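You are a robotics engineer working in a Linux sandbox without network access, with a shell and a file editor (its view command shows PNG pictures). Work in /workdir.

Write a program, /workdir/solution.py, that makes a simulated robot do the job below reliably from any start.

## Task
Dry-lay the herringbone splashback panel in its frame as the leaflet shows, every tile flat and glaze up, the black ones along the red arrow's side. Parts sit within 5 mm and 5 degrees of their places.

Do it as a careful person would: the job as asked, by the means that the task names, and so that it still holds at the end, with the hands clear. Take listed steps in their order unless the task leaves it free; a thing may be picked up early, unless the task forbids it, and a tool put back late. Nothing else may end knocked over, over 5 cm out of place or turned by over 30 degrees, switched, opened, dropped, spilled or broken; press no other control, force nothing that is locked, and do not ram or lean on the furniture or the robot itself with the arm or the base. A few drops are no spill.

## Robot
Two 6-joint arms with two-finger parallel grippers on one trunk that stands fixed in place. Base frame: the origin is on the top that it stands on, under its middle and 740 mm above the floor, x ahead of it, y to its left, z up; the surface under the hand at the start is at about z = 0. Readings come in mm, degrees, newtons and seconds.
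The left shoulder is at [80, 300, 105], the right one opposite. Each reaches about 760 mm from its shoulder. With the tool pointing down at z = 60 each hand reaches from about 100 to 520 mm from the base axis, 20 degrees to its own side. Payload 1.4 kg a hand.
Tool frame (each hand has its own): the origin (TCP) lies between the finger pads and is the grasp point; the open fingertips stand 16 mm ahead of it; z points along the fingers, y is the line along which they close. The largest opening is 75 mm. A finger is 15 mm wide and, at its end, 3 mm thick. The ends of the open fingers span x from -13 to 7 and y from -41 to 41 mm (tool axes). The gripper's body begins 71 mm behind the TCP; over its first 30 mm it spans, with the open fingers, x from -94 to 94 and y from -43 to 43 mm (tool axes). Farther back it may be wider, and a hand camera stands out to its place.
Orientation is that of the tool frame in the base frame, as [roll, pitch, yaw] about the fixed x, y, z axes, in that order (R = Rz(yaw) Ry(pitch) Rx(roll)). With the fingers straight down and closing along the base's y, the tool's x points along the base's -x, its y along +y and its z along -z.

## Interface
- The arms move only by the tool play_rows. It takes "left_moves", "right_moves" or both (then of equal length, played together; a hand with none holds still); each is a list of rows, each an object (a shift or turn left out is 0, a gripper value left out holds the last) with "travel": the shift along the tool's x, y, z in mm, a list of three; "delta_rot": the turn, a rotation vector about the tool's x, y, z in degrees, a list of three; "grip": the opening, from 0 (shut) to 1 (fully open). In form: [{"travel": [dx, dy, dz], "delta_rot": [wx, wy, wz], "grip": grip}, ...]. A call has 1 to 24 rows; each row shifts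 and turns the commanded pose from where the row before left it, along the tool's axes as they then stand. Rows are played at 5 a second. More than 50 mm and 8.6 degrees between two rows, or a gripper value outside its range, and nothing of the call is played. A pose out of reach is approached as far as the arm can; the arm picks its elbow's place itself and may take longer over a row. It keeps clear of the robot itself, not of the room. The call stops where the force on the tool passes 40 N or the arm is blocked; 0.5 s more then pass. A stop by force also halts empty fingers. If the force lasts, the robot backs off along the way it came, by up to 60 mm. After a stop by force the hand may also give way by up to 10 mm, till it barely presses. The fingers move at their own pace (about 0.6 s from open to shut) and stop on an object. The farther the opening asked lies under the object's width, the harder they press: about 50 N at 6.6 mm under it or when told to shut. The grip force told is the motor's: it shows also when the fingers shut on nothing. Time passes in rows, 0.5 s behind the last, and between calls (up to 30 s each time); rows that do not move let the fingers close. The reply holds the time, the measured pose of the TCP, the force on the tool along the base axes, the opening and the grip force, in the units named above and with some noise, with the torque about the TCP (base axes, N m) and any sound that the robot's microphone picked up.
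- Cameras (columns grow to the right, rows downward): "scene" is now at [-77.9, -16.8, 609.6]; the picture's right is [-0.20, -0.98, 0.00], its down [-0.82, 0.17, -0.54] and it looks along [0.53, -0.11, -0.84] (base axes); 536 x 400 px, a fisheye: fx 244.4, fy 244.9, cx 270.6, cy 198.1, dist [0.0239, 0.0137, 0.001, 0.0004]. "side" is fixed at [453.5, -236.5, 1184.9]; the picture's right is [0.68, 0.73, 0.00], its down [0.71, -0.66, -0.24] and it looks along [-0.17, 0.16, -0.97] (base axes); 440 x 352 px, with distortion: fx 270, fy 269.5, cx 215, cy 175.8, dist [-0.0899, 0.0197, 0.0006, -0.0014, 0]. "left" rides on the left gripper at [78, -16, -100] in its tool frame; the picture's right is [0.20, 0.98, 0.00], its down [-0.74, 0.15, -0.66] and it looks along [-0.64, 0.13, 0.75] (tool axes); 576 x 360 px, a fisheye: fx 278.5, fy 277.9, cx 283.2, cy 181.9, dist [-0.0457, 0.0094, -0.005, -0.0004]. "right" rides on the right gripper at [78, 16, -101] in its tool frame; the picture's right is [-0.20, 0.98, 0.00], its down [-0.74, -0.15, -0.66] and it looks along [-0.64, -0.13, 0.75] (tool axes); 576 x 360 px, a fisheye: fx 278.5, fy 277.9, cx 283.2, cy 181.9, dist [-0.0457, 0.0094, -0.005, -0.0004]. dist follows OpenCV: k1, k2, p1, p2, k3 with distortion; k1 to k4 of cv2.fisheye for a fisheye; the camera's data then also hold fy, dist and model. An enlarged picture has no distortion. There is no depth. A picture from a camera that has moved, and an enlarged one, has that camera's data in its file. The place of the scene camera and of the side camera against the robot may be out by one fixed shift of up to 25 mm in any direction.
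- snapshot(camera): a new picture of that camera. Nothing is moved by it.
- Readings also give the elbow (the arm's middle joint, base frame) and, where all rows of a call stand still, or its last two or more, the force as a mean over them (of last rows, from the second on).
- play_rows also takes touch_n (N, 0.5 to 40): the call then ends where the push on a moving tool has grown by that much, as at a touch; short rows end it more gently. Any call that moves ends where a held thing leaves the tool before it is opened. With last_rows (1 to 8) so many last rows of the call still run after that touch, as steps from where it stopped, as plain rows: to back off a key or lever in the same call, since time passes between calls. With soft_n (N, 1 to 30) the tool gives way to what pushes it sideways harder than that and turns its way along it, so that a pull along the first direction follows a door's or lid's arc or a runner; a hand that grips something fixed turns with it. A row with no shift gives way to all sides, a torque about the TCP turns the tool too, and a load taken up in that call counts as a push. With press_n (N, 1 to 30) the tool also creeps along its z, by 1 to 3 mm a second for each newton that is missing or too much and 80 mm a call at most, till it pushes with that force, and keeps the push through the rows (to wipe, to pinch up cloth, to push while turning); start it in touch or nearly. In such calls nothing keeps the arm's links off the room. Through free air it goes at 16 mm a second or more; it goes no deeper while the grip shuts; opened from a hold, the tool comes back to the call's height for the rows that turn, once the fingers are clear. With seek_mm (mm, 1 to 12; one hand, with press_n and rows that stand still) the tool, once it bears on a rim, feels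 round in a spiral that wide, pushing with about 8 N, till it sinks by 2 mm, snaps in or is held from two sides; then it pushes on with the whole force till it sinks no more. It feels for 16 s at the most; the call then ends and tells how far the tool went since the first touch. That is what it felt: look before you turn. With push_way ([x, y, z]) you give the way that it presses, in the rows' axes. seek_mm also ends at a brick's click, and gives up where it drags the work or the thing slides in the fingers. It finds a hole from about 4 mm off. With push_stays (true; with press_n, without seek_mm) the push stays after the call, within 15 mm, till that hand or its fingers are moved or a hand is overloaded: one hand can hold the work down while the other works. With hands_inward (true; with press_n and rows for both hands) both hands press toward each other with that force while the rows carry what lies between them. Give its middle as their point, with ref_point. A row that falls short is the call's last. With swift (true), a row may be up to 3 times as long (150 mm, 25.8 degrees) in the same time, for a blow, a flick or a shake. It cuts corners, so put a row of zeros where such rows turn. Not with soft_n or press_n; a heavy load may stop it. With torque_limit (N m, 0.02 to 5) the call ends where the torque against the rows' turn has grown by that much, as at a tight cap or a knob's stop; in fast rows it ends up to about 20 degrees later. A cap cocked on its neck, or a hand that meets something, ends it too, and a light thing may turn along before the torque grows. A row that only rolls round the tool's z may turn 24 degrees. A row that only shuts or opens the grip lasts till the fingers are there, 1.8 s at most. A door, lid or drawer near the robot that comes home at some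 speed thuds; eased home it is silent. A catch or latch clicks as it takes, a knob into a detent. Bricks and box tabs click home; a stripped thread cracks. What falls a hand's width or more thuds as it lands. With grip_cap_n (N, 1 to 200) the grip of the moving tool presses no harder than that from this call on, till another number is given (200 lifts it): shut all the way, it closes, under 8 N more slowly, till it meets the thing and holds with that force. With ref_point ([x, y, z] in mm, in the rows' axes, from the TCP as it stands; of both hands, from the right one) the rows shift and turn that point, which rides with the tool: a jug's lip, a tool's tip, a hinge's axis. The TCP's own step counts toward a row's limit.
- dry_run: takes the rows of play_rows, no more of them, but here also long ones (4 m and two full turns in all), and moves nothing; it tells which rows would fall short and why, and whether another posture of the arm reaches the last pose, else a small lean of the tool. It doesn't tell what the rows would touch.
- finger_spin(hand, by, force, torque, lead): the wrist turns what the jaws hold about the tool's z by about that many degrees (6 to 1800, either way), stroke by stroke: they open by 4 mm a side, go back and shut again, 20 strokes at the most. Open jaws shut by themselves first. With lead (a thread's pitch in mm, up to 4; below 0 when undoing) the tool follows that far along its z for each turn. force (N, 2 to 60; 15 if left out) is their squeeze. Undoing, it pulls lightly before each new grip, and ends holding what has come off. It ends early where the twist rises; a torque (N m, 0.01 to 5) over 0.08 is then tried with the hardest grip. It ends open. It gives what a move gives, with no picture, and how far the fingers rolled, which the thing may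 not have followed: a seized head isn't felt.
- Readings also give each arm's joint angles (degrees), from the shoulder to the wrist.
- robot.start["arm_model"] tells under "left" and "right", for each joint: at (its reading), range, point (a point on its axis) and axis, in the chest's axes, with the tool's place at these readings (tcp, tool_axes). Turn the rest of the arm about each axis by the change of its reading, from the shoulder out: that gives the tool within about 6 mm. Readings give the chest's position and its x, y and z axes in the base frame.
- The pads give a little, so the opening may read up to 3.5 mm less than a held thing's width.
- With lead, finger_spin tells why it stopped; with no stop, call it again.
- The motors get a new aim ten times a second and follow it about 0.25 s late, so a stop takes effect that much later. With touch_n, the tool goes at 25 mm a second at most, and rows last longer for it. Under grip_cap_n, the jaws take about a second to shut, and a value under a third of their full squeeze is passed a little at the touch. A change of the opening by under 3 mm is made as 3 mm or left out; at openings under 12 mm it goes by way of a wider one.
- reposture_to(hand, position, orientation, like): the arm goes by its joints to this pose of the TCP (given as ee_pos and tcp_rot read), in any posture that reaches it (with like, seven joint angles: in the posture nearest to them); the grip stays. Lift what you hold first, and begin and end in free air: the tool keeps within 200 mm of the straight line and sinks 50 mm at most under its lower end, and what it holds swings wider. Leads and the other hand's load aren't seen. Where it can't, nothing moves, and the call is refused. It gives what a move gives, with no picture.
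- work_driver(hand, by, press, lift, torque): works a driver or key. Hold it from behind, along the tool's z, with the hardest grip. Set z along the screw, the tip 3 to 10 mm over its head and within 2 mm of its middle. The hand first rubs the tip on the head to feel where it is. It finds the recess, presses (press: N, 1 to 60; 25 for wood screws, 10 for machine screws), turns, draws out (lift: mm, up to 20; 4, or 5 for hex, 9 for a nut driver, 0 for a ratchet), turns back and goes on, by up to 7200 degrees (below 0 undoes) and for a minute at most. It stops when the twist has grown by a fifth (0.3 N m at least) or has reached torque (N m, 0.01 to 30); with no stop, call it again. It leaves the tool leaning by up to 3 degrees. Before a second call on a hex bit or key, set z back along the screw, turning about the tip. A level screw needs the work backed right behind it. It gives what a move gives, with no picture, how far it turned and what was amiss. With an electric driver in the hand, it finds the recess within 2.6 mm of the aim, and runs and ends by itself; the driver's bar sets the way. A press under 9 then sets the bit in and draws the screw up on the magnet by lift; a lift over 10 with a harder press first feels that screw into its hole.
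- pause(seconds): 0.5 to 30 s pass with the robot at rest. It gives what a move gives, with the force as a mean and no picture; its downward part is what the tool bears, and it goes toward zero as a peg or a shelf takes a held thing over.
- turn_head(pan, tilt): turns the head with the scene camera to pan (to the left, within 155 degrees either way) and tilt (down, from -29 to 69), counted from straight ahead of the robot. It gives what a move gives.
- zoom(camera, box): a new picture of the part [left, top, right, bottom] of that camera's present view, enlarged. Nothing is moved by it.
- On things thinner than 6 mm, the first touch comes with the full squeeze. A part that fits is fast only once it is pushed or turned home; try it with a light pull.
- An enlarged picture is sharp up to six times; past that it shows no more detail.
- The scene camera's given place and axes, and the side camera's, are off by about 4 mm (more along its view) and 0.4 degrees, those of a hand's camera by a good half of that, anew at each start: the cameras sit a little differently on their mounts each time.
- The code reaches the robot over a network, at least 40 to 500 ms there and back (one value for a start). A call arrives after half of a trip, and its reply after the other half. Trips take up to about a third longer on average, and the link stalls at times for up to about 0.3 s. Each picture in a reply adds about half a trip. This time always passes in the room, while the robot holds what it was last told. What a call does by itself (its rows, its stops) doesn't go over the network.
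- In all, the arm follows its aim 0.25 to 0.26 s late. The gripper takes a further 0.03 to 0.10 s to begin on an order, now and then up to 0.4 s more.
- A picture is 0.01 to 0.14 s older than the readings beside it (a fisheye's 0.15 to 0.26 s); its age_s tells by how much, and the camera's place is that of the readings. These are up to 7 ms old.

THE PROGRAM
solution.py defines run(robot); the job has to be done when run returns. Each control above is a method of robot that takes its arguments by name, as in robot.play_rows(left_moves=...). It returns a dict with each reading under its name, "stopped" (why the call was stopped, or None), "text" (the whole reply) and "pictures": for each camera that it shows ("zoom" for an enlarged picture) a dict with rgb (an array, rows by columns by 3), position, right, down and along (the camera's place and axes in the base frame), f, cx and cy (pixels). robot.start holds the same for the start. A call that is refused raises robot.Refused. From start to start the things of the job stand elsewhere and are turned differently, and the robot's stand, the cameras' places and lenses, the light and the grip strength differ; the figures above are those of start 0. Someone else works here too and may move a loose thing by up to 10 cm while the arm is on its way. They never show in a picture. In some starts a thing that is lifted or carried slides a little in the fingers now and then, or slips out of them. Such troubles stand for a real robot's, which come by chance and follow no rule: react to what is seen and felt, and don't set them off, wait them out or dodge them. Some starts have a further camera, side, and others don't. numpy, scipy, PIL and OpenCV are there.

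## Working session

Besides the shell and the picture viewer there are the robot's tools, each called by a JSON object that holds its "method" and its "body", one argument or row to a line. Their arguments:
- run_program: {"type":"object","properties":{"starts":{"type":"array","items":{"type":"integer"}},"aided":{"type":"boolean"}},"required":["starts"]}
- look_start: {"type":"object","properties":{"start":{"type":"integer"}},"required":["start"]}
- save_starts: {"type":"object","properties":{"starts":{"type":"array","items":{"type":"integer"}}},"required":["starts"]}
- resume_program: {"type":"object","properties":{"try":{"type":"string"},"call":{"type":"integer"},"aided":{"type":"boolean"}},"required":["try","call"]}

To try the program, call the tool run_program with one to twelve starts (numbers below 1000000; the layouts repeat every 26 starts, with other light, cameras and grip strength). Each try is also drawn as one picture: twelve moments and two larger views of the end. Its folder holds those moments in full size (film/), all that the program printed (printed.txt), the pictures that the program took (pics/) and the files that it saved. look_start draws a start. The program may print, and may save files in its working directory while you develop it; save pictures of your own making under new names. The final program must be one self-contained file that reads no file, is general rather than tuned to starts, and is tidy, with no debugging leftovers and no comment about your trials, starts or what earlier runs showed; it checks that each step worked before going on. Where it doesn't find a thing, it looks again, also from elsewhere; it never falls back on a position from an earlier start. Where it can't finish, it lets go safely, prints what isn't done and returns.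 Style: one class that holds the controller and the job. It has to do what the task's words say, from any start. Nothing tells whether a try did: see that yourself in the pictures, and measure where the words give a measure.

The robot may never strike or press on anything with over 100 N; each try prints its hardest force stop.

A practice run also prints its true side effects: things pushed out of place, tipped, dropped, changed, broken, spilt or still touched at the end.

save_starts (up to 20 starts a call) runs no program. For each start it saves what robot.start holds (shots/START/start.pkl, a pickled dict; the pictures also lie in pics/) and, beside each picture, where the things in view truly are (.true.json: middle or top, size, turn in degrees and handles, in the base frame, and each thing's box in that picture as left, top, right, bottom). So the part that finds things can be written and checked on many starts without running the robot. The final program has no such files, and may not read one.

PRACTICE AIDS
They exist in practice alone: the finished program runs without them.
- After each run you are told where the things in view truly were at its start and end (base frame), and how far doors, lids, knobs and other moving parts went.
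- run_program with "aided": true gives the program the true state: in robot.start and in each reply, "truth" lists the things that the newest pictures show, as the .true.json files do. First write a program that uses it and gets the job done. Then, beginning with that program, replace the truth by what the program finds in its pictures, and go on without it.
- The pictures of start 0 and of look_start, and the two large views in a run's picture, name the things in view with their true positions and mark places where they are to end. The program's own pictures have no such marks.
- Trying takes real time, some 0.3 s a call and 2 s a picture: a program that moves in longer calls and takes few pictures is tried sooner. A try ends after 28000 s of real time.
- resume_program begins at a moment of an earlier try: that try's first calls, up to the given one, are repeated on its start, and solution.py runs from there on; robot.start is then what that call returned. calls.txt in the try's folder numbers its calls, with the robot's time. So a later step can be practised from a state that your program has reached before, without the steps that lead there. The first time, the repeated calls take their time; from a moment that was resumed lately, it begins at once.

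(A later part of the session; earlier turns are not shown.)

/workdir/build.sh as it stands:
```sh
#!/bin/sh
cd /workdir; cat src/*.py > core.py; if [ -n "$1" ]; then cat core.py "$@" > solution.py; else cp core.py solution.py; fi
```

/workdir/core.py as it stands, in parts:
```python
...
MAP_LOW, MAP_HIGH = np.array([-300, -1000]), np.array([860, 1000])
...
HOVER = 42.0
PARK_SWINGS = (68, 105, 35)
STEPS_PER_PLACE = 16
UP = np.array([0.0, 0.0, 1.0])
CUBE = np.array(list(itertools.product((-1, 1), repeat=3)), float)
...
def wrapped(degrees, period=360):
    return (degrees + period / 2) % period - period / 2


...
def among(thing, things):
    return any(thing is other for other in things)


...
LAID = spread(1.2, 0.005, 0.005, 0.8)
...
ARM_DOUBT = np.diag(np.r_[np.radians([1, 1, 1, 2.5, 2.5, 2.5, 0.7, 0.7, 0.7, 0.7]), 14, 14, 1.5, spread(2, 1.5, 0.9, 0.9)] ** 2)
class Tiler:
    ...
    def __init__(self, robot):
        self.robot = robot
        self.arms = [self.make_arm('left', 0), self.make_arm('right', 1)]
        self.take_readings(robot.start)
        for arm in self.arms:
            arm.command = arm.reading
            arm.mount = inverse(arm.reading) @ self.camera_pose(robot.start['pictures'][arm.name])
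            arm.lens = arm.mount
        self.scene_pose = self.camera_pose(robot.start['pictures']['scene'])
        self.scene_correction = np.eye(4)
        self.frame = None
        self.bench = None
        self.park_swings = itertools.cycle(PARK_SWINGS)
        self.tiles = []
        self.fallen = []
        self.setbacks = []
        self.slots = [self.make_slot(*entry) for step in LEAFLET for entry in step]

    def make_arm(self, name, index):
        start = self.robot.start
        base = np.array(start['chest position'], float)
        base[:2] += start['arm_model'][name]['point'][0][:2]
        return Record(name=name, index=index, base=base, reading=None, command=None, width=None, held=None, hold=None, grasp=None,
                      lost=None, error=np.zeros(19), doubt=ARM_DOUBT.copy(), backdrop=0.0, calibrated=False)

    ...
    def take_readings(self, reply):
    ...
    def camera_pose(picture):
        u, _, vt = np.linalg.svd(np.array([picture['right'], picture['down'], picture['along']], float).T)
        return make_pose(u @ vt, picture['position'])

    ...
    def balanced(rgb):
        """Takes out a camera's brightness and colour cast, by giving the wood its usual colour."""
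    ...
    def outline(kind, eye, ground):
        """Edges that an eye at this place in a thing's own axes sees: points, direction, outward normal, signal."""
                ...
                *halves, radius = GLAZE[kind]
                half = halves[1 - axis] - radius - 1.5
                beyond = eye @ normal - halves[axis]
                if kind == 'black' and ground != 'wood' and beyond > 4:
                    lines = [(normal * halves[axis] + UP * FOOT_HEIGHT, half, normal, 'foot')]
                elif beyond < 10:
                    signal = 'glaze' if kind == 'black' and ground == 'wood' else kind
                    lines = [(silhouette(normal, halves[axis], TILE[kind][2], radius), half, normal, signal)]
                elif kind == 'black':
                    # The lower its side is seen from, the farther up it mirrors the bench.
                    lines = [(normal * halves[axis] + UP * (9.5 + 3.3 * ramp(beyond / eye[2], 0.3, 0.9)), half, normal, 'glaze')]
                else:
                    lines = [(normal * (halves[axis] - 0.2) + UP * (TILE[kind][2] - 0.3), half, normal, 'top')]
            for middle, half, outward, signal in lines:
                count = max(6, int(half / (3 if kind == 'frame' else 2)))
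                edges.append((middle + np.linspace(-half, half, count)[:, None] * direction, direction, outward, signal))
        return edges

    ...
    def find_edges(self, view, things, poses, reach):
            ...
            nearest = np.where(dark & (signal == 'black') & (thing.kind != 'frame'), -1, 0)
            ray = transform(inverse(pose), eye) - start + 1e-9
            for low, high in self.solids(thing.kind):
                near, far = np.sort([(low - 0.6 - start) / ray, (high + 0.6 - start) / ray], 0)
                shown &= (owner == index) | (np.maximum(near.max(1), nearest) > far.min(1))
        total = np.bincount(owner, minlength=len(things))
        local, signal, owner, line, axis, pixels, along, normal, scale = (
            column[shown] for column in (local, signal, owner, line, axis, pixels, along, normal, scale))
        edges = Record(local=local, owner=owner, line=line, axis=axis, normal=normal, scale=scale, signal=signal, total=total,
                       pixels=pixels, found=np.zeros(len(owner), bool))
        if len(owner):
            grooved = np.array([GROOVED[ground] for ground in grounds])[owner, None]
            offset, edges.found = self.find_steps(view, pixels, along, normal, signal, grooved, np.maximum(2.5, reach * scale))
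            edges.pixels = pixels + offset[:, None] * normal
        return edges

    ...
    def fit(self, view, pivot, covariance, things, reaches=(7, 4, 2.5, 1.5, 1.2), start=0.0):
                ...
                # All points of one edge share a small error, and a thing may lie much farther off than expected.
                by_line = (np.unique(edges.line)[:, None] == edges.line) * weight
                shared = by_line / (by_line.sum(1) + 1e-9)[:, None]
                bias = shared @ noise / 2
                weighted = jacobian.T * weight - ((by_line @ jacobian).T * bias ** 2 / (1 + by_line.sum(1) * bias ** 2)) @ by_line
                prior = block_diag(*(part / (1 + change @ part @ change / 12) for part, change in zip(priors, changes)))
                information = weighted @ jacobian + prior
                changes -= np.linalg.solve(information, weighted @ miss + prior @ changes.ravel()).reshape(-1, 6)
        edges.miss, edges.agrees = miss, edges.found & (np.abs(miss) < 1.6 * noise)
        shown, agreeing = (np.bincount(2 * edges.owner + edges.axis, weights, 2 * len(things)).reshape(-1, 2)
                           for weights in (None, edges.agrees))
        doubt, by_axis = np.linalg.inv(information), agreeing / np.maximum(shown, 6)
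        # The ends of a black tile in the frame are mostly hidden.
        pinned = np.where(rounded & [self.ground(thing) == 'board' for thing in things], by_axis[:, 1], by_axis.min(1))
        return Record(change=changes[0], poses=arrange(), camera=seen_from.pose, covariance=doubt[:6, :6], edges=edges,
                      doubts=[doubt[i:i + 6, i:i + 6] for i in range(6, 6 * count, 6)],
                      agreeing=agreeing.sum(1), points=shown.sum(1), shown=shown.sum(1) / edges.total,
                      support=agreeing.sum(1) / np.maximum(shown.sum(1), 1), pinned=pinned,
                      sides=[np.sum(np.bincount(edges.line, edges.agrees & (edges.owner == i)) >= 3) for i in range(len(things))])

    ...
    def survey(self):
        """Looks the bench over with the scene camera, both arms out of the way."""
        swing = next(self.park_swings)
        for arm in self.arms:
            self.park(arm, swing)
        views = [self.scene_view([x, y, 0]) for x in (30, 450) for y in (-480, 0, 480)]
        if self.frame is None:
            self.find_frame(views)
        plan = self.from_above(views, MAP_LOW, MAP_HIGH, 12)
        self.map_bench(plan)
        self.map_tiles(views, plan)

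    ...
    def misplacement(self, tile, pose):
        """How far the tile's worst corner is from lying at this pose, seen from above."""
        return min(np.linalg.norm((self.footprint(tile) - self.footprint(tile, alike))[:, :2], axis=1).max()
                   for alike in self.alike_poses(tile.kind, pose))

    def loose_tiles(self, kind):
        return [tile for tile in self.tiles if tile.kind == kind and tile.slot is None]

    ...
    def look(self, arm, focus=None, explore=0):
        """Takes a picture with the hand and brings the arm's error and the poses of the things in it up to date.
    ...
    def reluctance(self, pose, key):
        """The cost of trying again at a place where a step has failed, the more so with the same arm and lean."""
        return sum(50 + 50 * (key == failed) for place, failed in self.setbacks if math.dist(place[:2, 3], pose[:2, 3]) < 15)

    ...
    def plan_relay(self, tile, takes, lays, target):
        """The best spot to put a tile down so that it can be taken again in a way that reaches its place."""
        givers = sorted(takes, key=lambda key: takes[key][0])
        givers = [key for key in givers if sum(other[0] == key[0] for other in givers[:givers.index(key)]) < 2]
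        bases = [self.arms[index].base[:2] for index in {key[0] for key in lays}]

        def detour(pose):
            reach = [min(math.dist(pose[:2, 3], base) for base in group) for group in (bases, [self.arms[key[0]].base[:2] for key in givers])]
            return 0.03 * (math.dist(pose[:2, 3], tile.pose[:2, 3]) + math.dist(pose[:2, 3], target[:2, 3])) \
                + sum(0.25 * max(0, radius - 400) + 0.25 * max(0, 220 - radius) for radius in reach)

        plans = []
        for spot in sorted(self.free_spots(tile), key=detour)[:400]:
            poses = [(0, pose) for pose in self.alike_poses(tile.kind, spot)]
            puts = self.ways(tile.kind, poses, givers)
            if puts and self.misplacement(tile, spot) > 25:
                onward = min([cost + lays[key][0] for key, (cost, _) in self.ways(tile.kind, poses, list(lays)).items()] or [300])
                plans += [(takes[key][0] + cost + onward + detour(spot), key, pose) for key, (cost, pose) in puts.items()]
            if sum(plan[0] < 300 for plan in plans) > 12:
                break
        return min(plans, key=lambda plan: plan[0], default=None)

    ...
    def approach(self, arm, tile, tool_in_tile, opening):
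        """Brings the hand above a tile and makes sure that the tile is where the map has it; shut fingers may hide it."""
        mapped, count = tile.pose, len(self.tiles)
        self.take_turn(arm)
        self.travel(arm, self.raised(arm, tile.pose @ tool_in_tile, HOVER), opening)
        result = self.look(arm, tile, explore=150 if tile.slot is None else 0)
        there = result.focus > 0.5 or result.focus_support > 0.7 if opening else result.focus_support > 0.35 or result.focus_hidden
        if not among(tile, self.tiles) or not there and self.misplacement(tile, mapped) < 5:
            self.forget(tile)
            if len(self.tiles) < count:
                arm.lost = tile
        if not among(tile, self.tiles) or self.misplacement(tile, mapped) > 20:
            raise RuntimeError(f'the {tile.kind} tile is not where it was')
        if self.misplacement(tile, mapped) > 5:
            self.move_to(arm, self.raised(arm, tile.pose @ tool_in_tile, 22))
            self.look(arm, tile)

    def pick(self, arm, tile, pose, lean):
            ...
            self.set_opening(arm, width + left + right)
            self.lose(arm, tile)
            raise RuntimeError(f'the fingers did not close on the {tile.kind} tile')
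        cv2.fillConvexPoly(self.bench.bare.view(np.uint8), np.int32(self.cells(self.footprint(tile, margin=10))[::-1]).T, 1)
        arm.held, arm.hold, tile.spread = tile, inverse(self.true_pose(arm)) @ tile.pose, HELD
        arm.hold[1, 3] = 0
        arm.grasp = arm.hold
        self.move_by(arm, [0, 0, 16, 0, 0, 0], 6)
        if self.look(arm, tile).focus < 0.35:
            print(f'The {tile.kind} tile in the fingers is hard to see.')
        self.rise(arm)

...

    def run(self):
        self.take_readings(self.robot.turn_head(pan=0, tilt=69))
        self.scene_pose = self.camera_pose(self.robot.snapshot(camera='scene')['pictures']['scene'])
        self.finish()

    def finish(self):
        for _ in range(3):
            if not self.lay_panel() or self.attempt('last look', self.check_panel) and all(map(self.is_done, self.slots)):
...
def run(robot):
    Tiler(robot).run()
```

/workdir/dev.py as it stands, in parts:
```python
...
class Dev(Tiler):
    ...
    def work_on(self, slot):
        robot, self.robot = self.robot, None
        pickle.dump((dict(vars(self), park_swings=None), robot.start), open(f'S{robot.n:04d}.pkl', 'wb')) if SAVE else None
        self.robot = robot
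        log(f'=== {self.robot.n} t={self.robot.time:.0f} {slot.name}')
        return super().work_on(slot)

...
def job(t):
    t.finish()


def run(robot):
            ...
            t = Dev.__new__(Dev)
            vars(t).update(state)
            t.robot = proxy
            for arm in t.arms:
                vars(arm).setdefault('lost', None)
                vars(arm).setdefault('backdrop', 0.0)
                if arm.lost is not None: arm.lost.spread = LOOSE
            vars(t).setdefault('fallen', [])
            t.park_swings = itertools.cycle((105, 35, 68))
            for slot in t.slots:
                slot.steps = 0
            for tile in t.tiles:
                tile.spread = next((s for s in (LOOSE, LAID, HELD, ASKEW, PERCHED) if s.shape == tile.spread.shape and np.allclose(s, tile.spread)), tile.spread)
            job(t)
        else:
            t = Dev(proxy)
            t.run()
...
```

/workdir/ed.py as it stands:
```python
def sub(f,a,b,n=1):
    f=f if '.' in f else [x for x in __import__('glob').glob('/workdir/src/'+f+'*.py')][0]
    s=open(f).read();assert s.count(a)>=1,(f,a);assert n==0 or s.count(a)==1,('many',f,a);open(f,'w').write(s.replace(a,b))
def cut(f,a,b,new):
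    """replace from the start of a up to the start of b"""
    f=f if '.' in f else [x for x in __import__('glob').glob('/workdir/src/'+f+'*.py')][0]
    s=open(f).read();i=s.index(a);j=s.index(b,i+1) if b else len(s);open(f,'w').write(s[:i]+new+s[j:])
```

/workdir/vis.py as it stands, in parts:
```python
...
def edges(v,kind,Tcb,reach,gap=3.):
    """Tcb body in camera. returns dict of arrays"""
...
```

```bash
cd /workdir && python - <<'E'
from ed import *
sub('c', "normal=normal, scale=scale, signal=signal, total=total,\n                       pixels=pixels, found", "normal=normal, scale=scale, total=total, pixels=pixels,\n                       found")
sub('c', "        edges.miss, edges.agrees = miss, edges.found & (np.abs(miss) < 1.6 * noise)\n", "        agrees = edges.found & (np.abs(miss) < 1.6 * noise)\n")
sub('c', "for weights in (None, edges.agrees))", "for weights in (None, agrees))")
sub('c', "covariance=doubt[:6, :6], edges=edges,\n", "covariance=doubt[:6, :6],\n")
sub('c', "np.bincount(edges.line, edges.agrees & (edges.owner == i))", "np.bincount(edges.line, agrees & (edges.owner == i))")
sub('f', """        if self.look(arm, tile).focus < 0.35:
            print(f'The {tile.kind} tile in the fingers is hard to see.')
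""", """        self.look(arm, tile)
""")
sub('f', """    def run(self):
        self.take_readings(self.robot.turn_head(pan=0, tilt=69))
        self.scene_pose = self.camera_pose(self.robot.snapshot(camera='scene')['pictures']['scene'])
        self.finish()

    def finish(self):
""", """    def run(self):
        \"\"\"Lays the panel, checks it, mends what the check shows, and leaves the hands empty and clear.\"\"\"
""")
sub('d', """        \"\"\"Looks the bench over with the scene camera, both arms out of the way.\"\"\"
        swing = next(self.park_swings)
""", """        \"\"\"Looks the bench over with the scene camera. Each time the arms wait elsewhere; the head turns till the frame is found.\"\"\"
        if self.frame is None:
            self.take_readings(self.robot.turn_head(**next(self.head_poses)))
            self.scene_pose = self.camera_pose(self.robot.snapshot(camera='scene')['pictures']['scene'])
        swing = next(self.park_swings)
""")
sub('a', "PARK_SWINGS = (68, 105, 35)\n", "PARK_SWINGS = (68, 105, 35)\nHEAD_POSES = ({'pan': 0, 'tilt': 69}, {'pan': 0, 'tilt': 64}, {'pan': 20, 'tilt': 66}, {'pan': -20, 'tilt': 66})\n")
sub('a', "        self.scene_pose = self.camera_pose(robot.start['pictures']['scene'])\n", "        self.scene_pose = None\n")
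sub('a', "        self.park_swings = itertools.cycle(PARK_SWINGS)\n", "        self.park_swings = itertools.cycle(PARK_SWINGS)\n        self.head_poses = itertools.cycle(HEAD_POSES)\n")
sub('a', """width=None, held=None, hold=None, grasp=None,
                      lost=None, error""", """width=None, mount=None, lens=None,
                      held=None, hold=None, grasp=None, lost=None,
                      error""")
E
./build.sh; awk 'length>140{print FILENAME": "FNR": "$0}' src/*.py
```

```text
src/a_head.py: 54: SHUT_FINGERS = np.vstack([np.linspace([x0, 3.5 * side, 16], [x1, 26 * side, -48], 33) for x0, x1 in ((8, 9), (-9, -52)) for side in (1, -1)])
src/c_vision.py: 11:         return Record(rgb=self.balanced(np.asarray(picture['rgb'], np.float32)), f=picture['f'], centre=np.array([picture['cx'], picture['cy']]),
src/c_vision.py: 163:         return shares['green'] < 0.3 and (shares['black'] + shares['blue'] > 0.15 if kind == 'black' else shares['blue'] + shares['white'] > 0.35)
src/d_map.py: 80:         self.bench = Record(top=top > 0, bare=plan.wood > 0.5, leaflet=large > 0, to_leaflet=2 * cv2.distanceTransform(beside, cv2.DIST_L2, 5))
src/d_map.py: 160:                 heights = np.maximum(heights, [top * (cv2.pointPolygonTest(np.float32(outline[:, :2]), point, False) > 0) for point in points])
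src/d_map.py: 318:         return tile.spread is LAID and math.dist(pose[:2, 3], (self.frame.pose @ tile.slot.aim)[:2, 3]) > 3 and self.misplacement(tile, pose) > 1.5
src/d_map.py: 331:         low = np.clip(2 * np.floor((view.pose[:2, 3] + 0.6 * view.pose[2, 3] * view.pose[:2, 2] - reach) / 2), MAP_LOW, MAP_HIGH - 2 * reach)
src/e_plan.py: 89:             reach = [min(math.dist(pose[:2, 3], base) for base in group) for group in (bases, [self.arms[key[0]].base[:2] for key in givers])]
src/e_plan.py: 178:                     effort = 0.4 * touch[0] + 0.4 * abs(wrapped(angle, 90)) + 0.1 * distance + 15 * bumps + 15 * (normal is None) + self.reluctance(tile.pose, key)
src/f_job.py: 290:             if any(math.dist(found.pose[:2, 3], tile.pose[:2, 3]) < 150 and not among(found, known) for found in self.loose_tiles(tile.kind)):
```

```bash
cd /workdir && python - <<'E'
from ed import *
sub('a', "33) for x0, x1 in ((8, 9), (-9, -52)) for side in (1, -1)])", "33)\n                          for x0, x1 in ((8, 9), (-9, -52)) for side in (1, -1)])")
sub('c', """        return Record(rgb=self.balanced(np.asarray(picture['rgb'], np.float32)), f=picture['f'], centre=np.array([picture['cx'], picture['cy']]),
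                      pose=self.camera_pose(picture), covered=np.zeros(np.shape(picture['rgb'])[:2], np.uint8))
""", """        rgb = self.balanced(np.asarray(picture['rgb'], np.float32))
        return Record(rgb=rgb, f=picture['f'], centre=np.array([picture['cx'], picture['cy']]), pose=self.camera_pose(picture),
                      covered=np.zeros(rgb.shape[:2], np.uint8))
""")
sub('c', """        return shares['green'] < 0.3 and (shares['black'] + shares['blue'] > 0.15 if kind == 'black' else shares['blue'] + shares['white'] > 0.35)
""", """        if kind == 'black':
            return shares['green'] < 0.3 and shares['black'] + shares['blue'] > 0.15
        return shares['green'] < 0.3 and shares['blue'] + shares['white'] > 0.35
""")
sub('d', "leaflet=large > 0, to_leaflet=", "leaflet=large > 0,\n                            to_leaflet=")
sub('d', """                heights = np.maximum(heights, [top * (cv2.pointPolygonTest(np.float32(outline[:, :2]), point, False) > 0) for point in points])
""", """                over = [cv2.pointPolygonTest(np.float32(outline[:, :2]), point, False) > 0 for point in points]
                heights = np.maximum(heights, top * np.array(over))
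""")
sub('d', """        return tile.spread is LAID and math.dist(pose[:2, 3], (self.frame.pose @ tile.slot.aim)[:2, 3]) > 3 and self.misplacement(tile, pose) > 1.5
""", """        return (tile.spread is LAID and math.dist(pose[:2, 3], (self.frame.pose @ tile.slot.aim)[:2, 3]) > 3
                and self.misplacement(tile, pose) > 1.5)
""")
sub('d', """        low = np.clip(2 * np.floor((view.pose[:2, 3] + 0.6 * view.pose[2, 3] * view.pose[:2, 2] - reach) / 2), MAP_LOW, MAP_HIGH - 2 * reach)
""", """        middle = view.pose[:2, 3] + 0.6 * view.pose[2, 3] * view.pose[:2, 2]
        low = np.clip(2 * np.floor((middle - reach) / 2), MAP_LOW, MAP_HIGH - 2 * reach)
""")
sub('e', """        bases = [self.arms[index].base[:2] for index in {key[0] for key in lays}]

        def detour(pose):
            reach = [min(math.dist(pose[:2, 3], base) for base in group) for group in (bases, [self.arms[key[0]].base[:2] for key in givers])]
""", """
        def detour(pose):
            reach = [min(math.dist(pose[:2, 3], self.arms[index].base[:2]) for index, _ in keys) for keys in (lays, givers)]
""")
sub('e', """                    effort = 0.4 * touch[0] + 0.4 * abs(wrapped(angle, 90)) + 0.1 * distance + 15 * bumps + 15 * (normal is None) + self.reluctance(tile.pose, key)
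""", """                    effort = (0.4 * touch[0] + 0.4 * abs(wrapped(angle, 90)) + 0.1 * distance + 15 * bumps + 15 * (normal is None)
                              + self.reluctance(tile.pose, key))
""")
sub('f', """            if any(math.dist(found.pose[:2, 3], tile.pose[:2, 3]) < 150 and not among(found, known) for found in self.loose_tiles(tile.kind)):
""", """            new = [found for found in self.loose_tiles(tile.kind) if not among(found, known)]
            if any(math.dist(found.pose[:2, 3], tile.pose[:2, 3]) < 150 for found in new):
""")
sub('a', """width=None, mount=None, lens=None,
                      held=None, hold=None, grasp=None, lost=None,
                      error=np.zeros(19), doubt=ARM_DOUBT.copy(), backdrop=0.0, calibrated=False)""", """width=None, held=None, hold=None, grasp=None,
                      lost=None, mount=None, lens=None, backdrop=0.0, error=np.zeros(19), doubt=ARM_DOUBT.copy(), calibrated=False)""")
E
cat > build.sh <<'E'
#!/bin/sh
cd /workdir; cat src/*.py > core.py
if [ -n "$1" ]; then
sed -i 's/^        agrees = edges.found & (np.abs(miss) < 1.6 \* noise)$/&; edges.miss, edges.agrees = miss, agrees/; s/covariance=doubt\[:6, :6\],$/& edges=edges,/' core.py
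cat core.py "$@" > solution.py; else cp core.py solution.py; fi
E
sed -i 's/    t.finish()/    t.run()/; s/            t.park_swings = itertools.cycle((105, 35, 68))/&; t.head_poses = itertools.cycle(HEAD_POSES)/; s/dict(vars(self), park_swings=None)/dict(vars(self), park_swings=None, head_poses=None)/' dev.py
./build.sh; awk 'length>140{print FILENAME": "FNR": "$0}' src/*.py; python -c "import solution"; grep -n "open(\|imwrite\|print(\|truth\|pickle" solution.py; diff <(cat src_ctx10/*.py) solution.py | wc -l; wc solution.py; md5sum solution.py
```

```text
315:            load = np.zeros((0, 3)) if arm.held is None else self.footprint(arm.held, tool @ arm.hold)
829:    def footprint(tile, pose=None, margin=0.0):
833:    def frame_footprint(self):
846:            (self.footprint(tile), self.footprint(tile)[:, 2].max() + TILE[tile.kind][2]) for tile in self.tiles if tile is not but]
892:        cv2.fillConvexPoly(things, np.int32(self.cells(self.frame_footprint())[::-1]).T, 0)
915:        settled = [self.footprint(tile) for tile in self.tiles if tile.spread is PERCHED] + [self.footprint(tile) for tile in confirmed]
918:            core = self.footprint(tile, margin=-7)
921:            if (any(gap(core, outline) < 0 for outline in [self.frame_footprint()] + settled)
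922:                    or any(gap(self.footprint(tile, margin=-10), outline) < -12 for outline in self.feet())
932:            settled.append(self.footprint(tile))
934:                     if other.spread is LOOSE and gap(self.footprint(other), self.footprint(tile, margin=-7)) < 0]
949:        return min(np.linalg.norm((self.footprint(tile) - self.footprint(tile, alike))[:, :2], axis=1).max()
973:        for outline in [self.frame_footprint()] + [outline for outline, _ in self.obstacles(but)]:
983:        for outline, top in self.obstacles(tile) + [(self.frame_footprint(), BOARD)]:
984:            if gap(outline, self.footprint(tile, level)) < 0:
1022:        marks = [tile.pose[:3, 3] for tile in self.tiles] + list(self.frame_footprint()) * 2
1149:        outline = self.footprint(arm.held)
1277:                and room[self.cells(self.footprint(tile, pose))].min() > 12]
1343:        outlines = [(outline, min(6.0, gap(self.footprint(tile), outline)) - 1) for outline, top in self.obstacles(tile)
1345:        to_leaflet = min(16, self.bench.to_leaflet[self.cells(self.footprint(tile))].min() - 3)
1348:            outline = self.footprint(tile, goal)
1351:                    or not self.bench.top[self.cells(self.footprint(tile, goal, 15))].all()):
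1457:        cv2.fillConvexPoly(self.bench.bare.view(np.uint8), np.int32(self.cells(self.footprint(tile, margin=10))[::-1]).T, 1)
1476:        if any(gap(self.footprint(tile, spot), outline) < 6 for outline, _ in self.obstacles(tile)):
1523:            own = self.footprint(tile, aim)
1534:        tiles = [transform(to_frame, self.footprint(other)) for other in self.tiles if other.slot is not None and other is not tile]
1625:        highest = max(transform(inverse(self.frame.pose), self.footprint(tile)), key=lambda corner: corner[2])
1646:        return self.footprint(tile)[:, 2].max() - self.floor_under(tile)
1676:        near = [tile for tile in self.tiles if tile.slot is not None and gap(self.footprint(tile), self.footprint(wanted)) < 3
1681:        tile = min(near, key=lambda tile: gap(self.footprint(tile), self.footprint(wanted)) - (tile.slot.place[1, 3] < slot.place[1, 3]))
1769:            print(f'{label}: {trouble}')
1816:        print('Not done: ' + ', '.join(undone) if undone else 'The panel is laid.')
108
  1820  13130 108376 solution.py
c0230c1cf60682770bbd61894e808b35  solution.py
```

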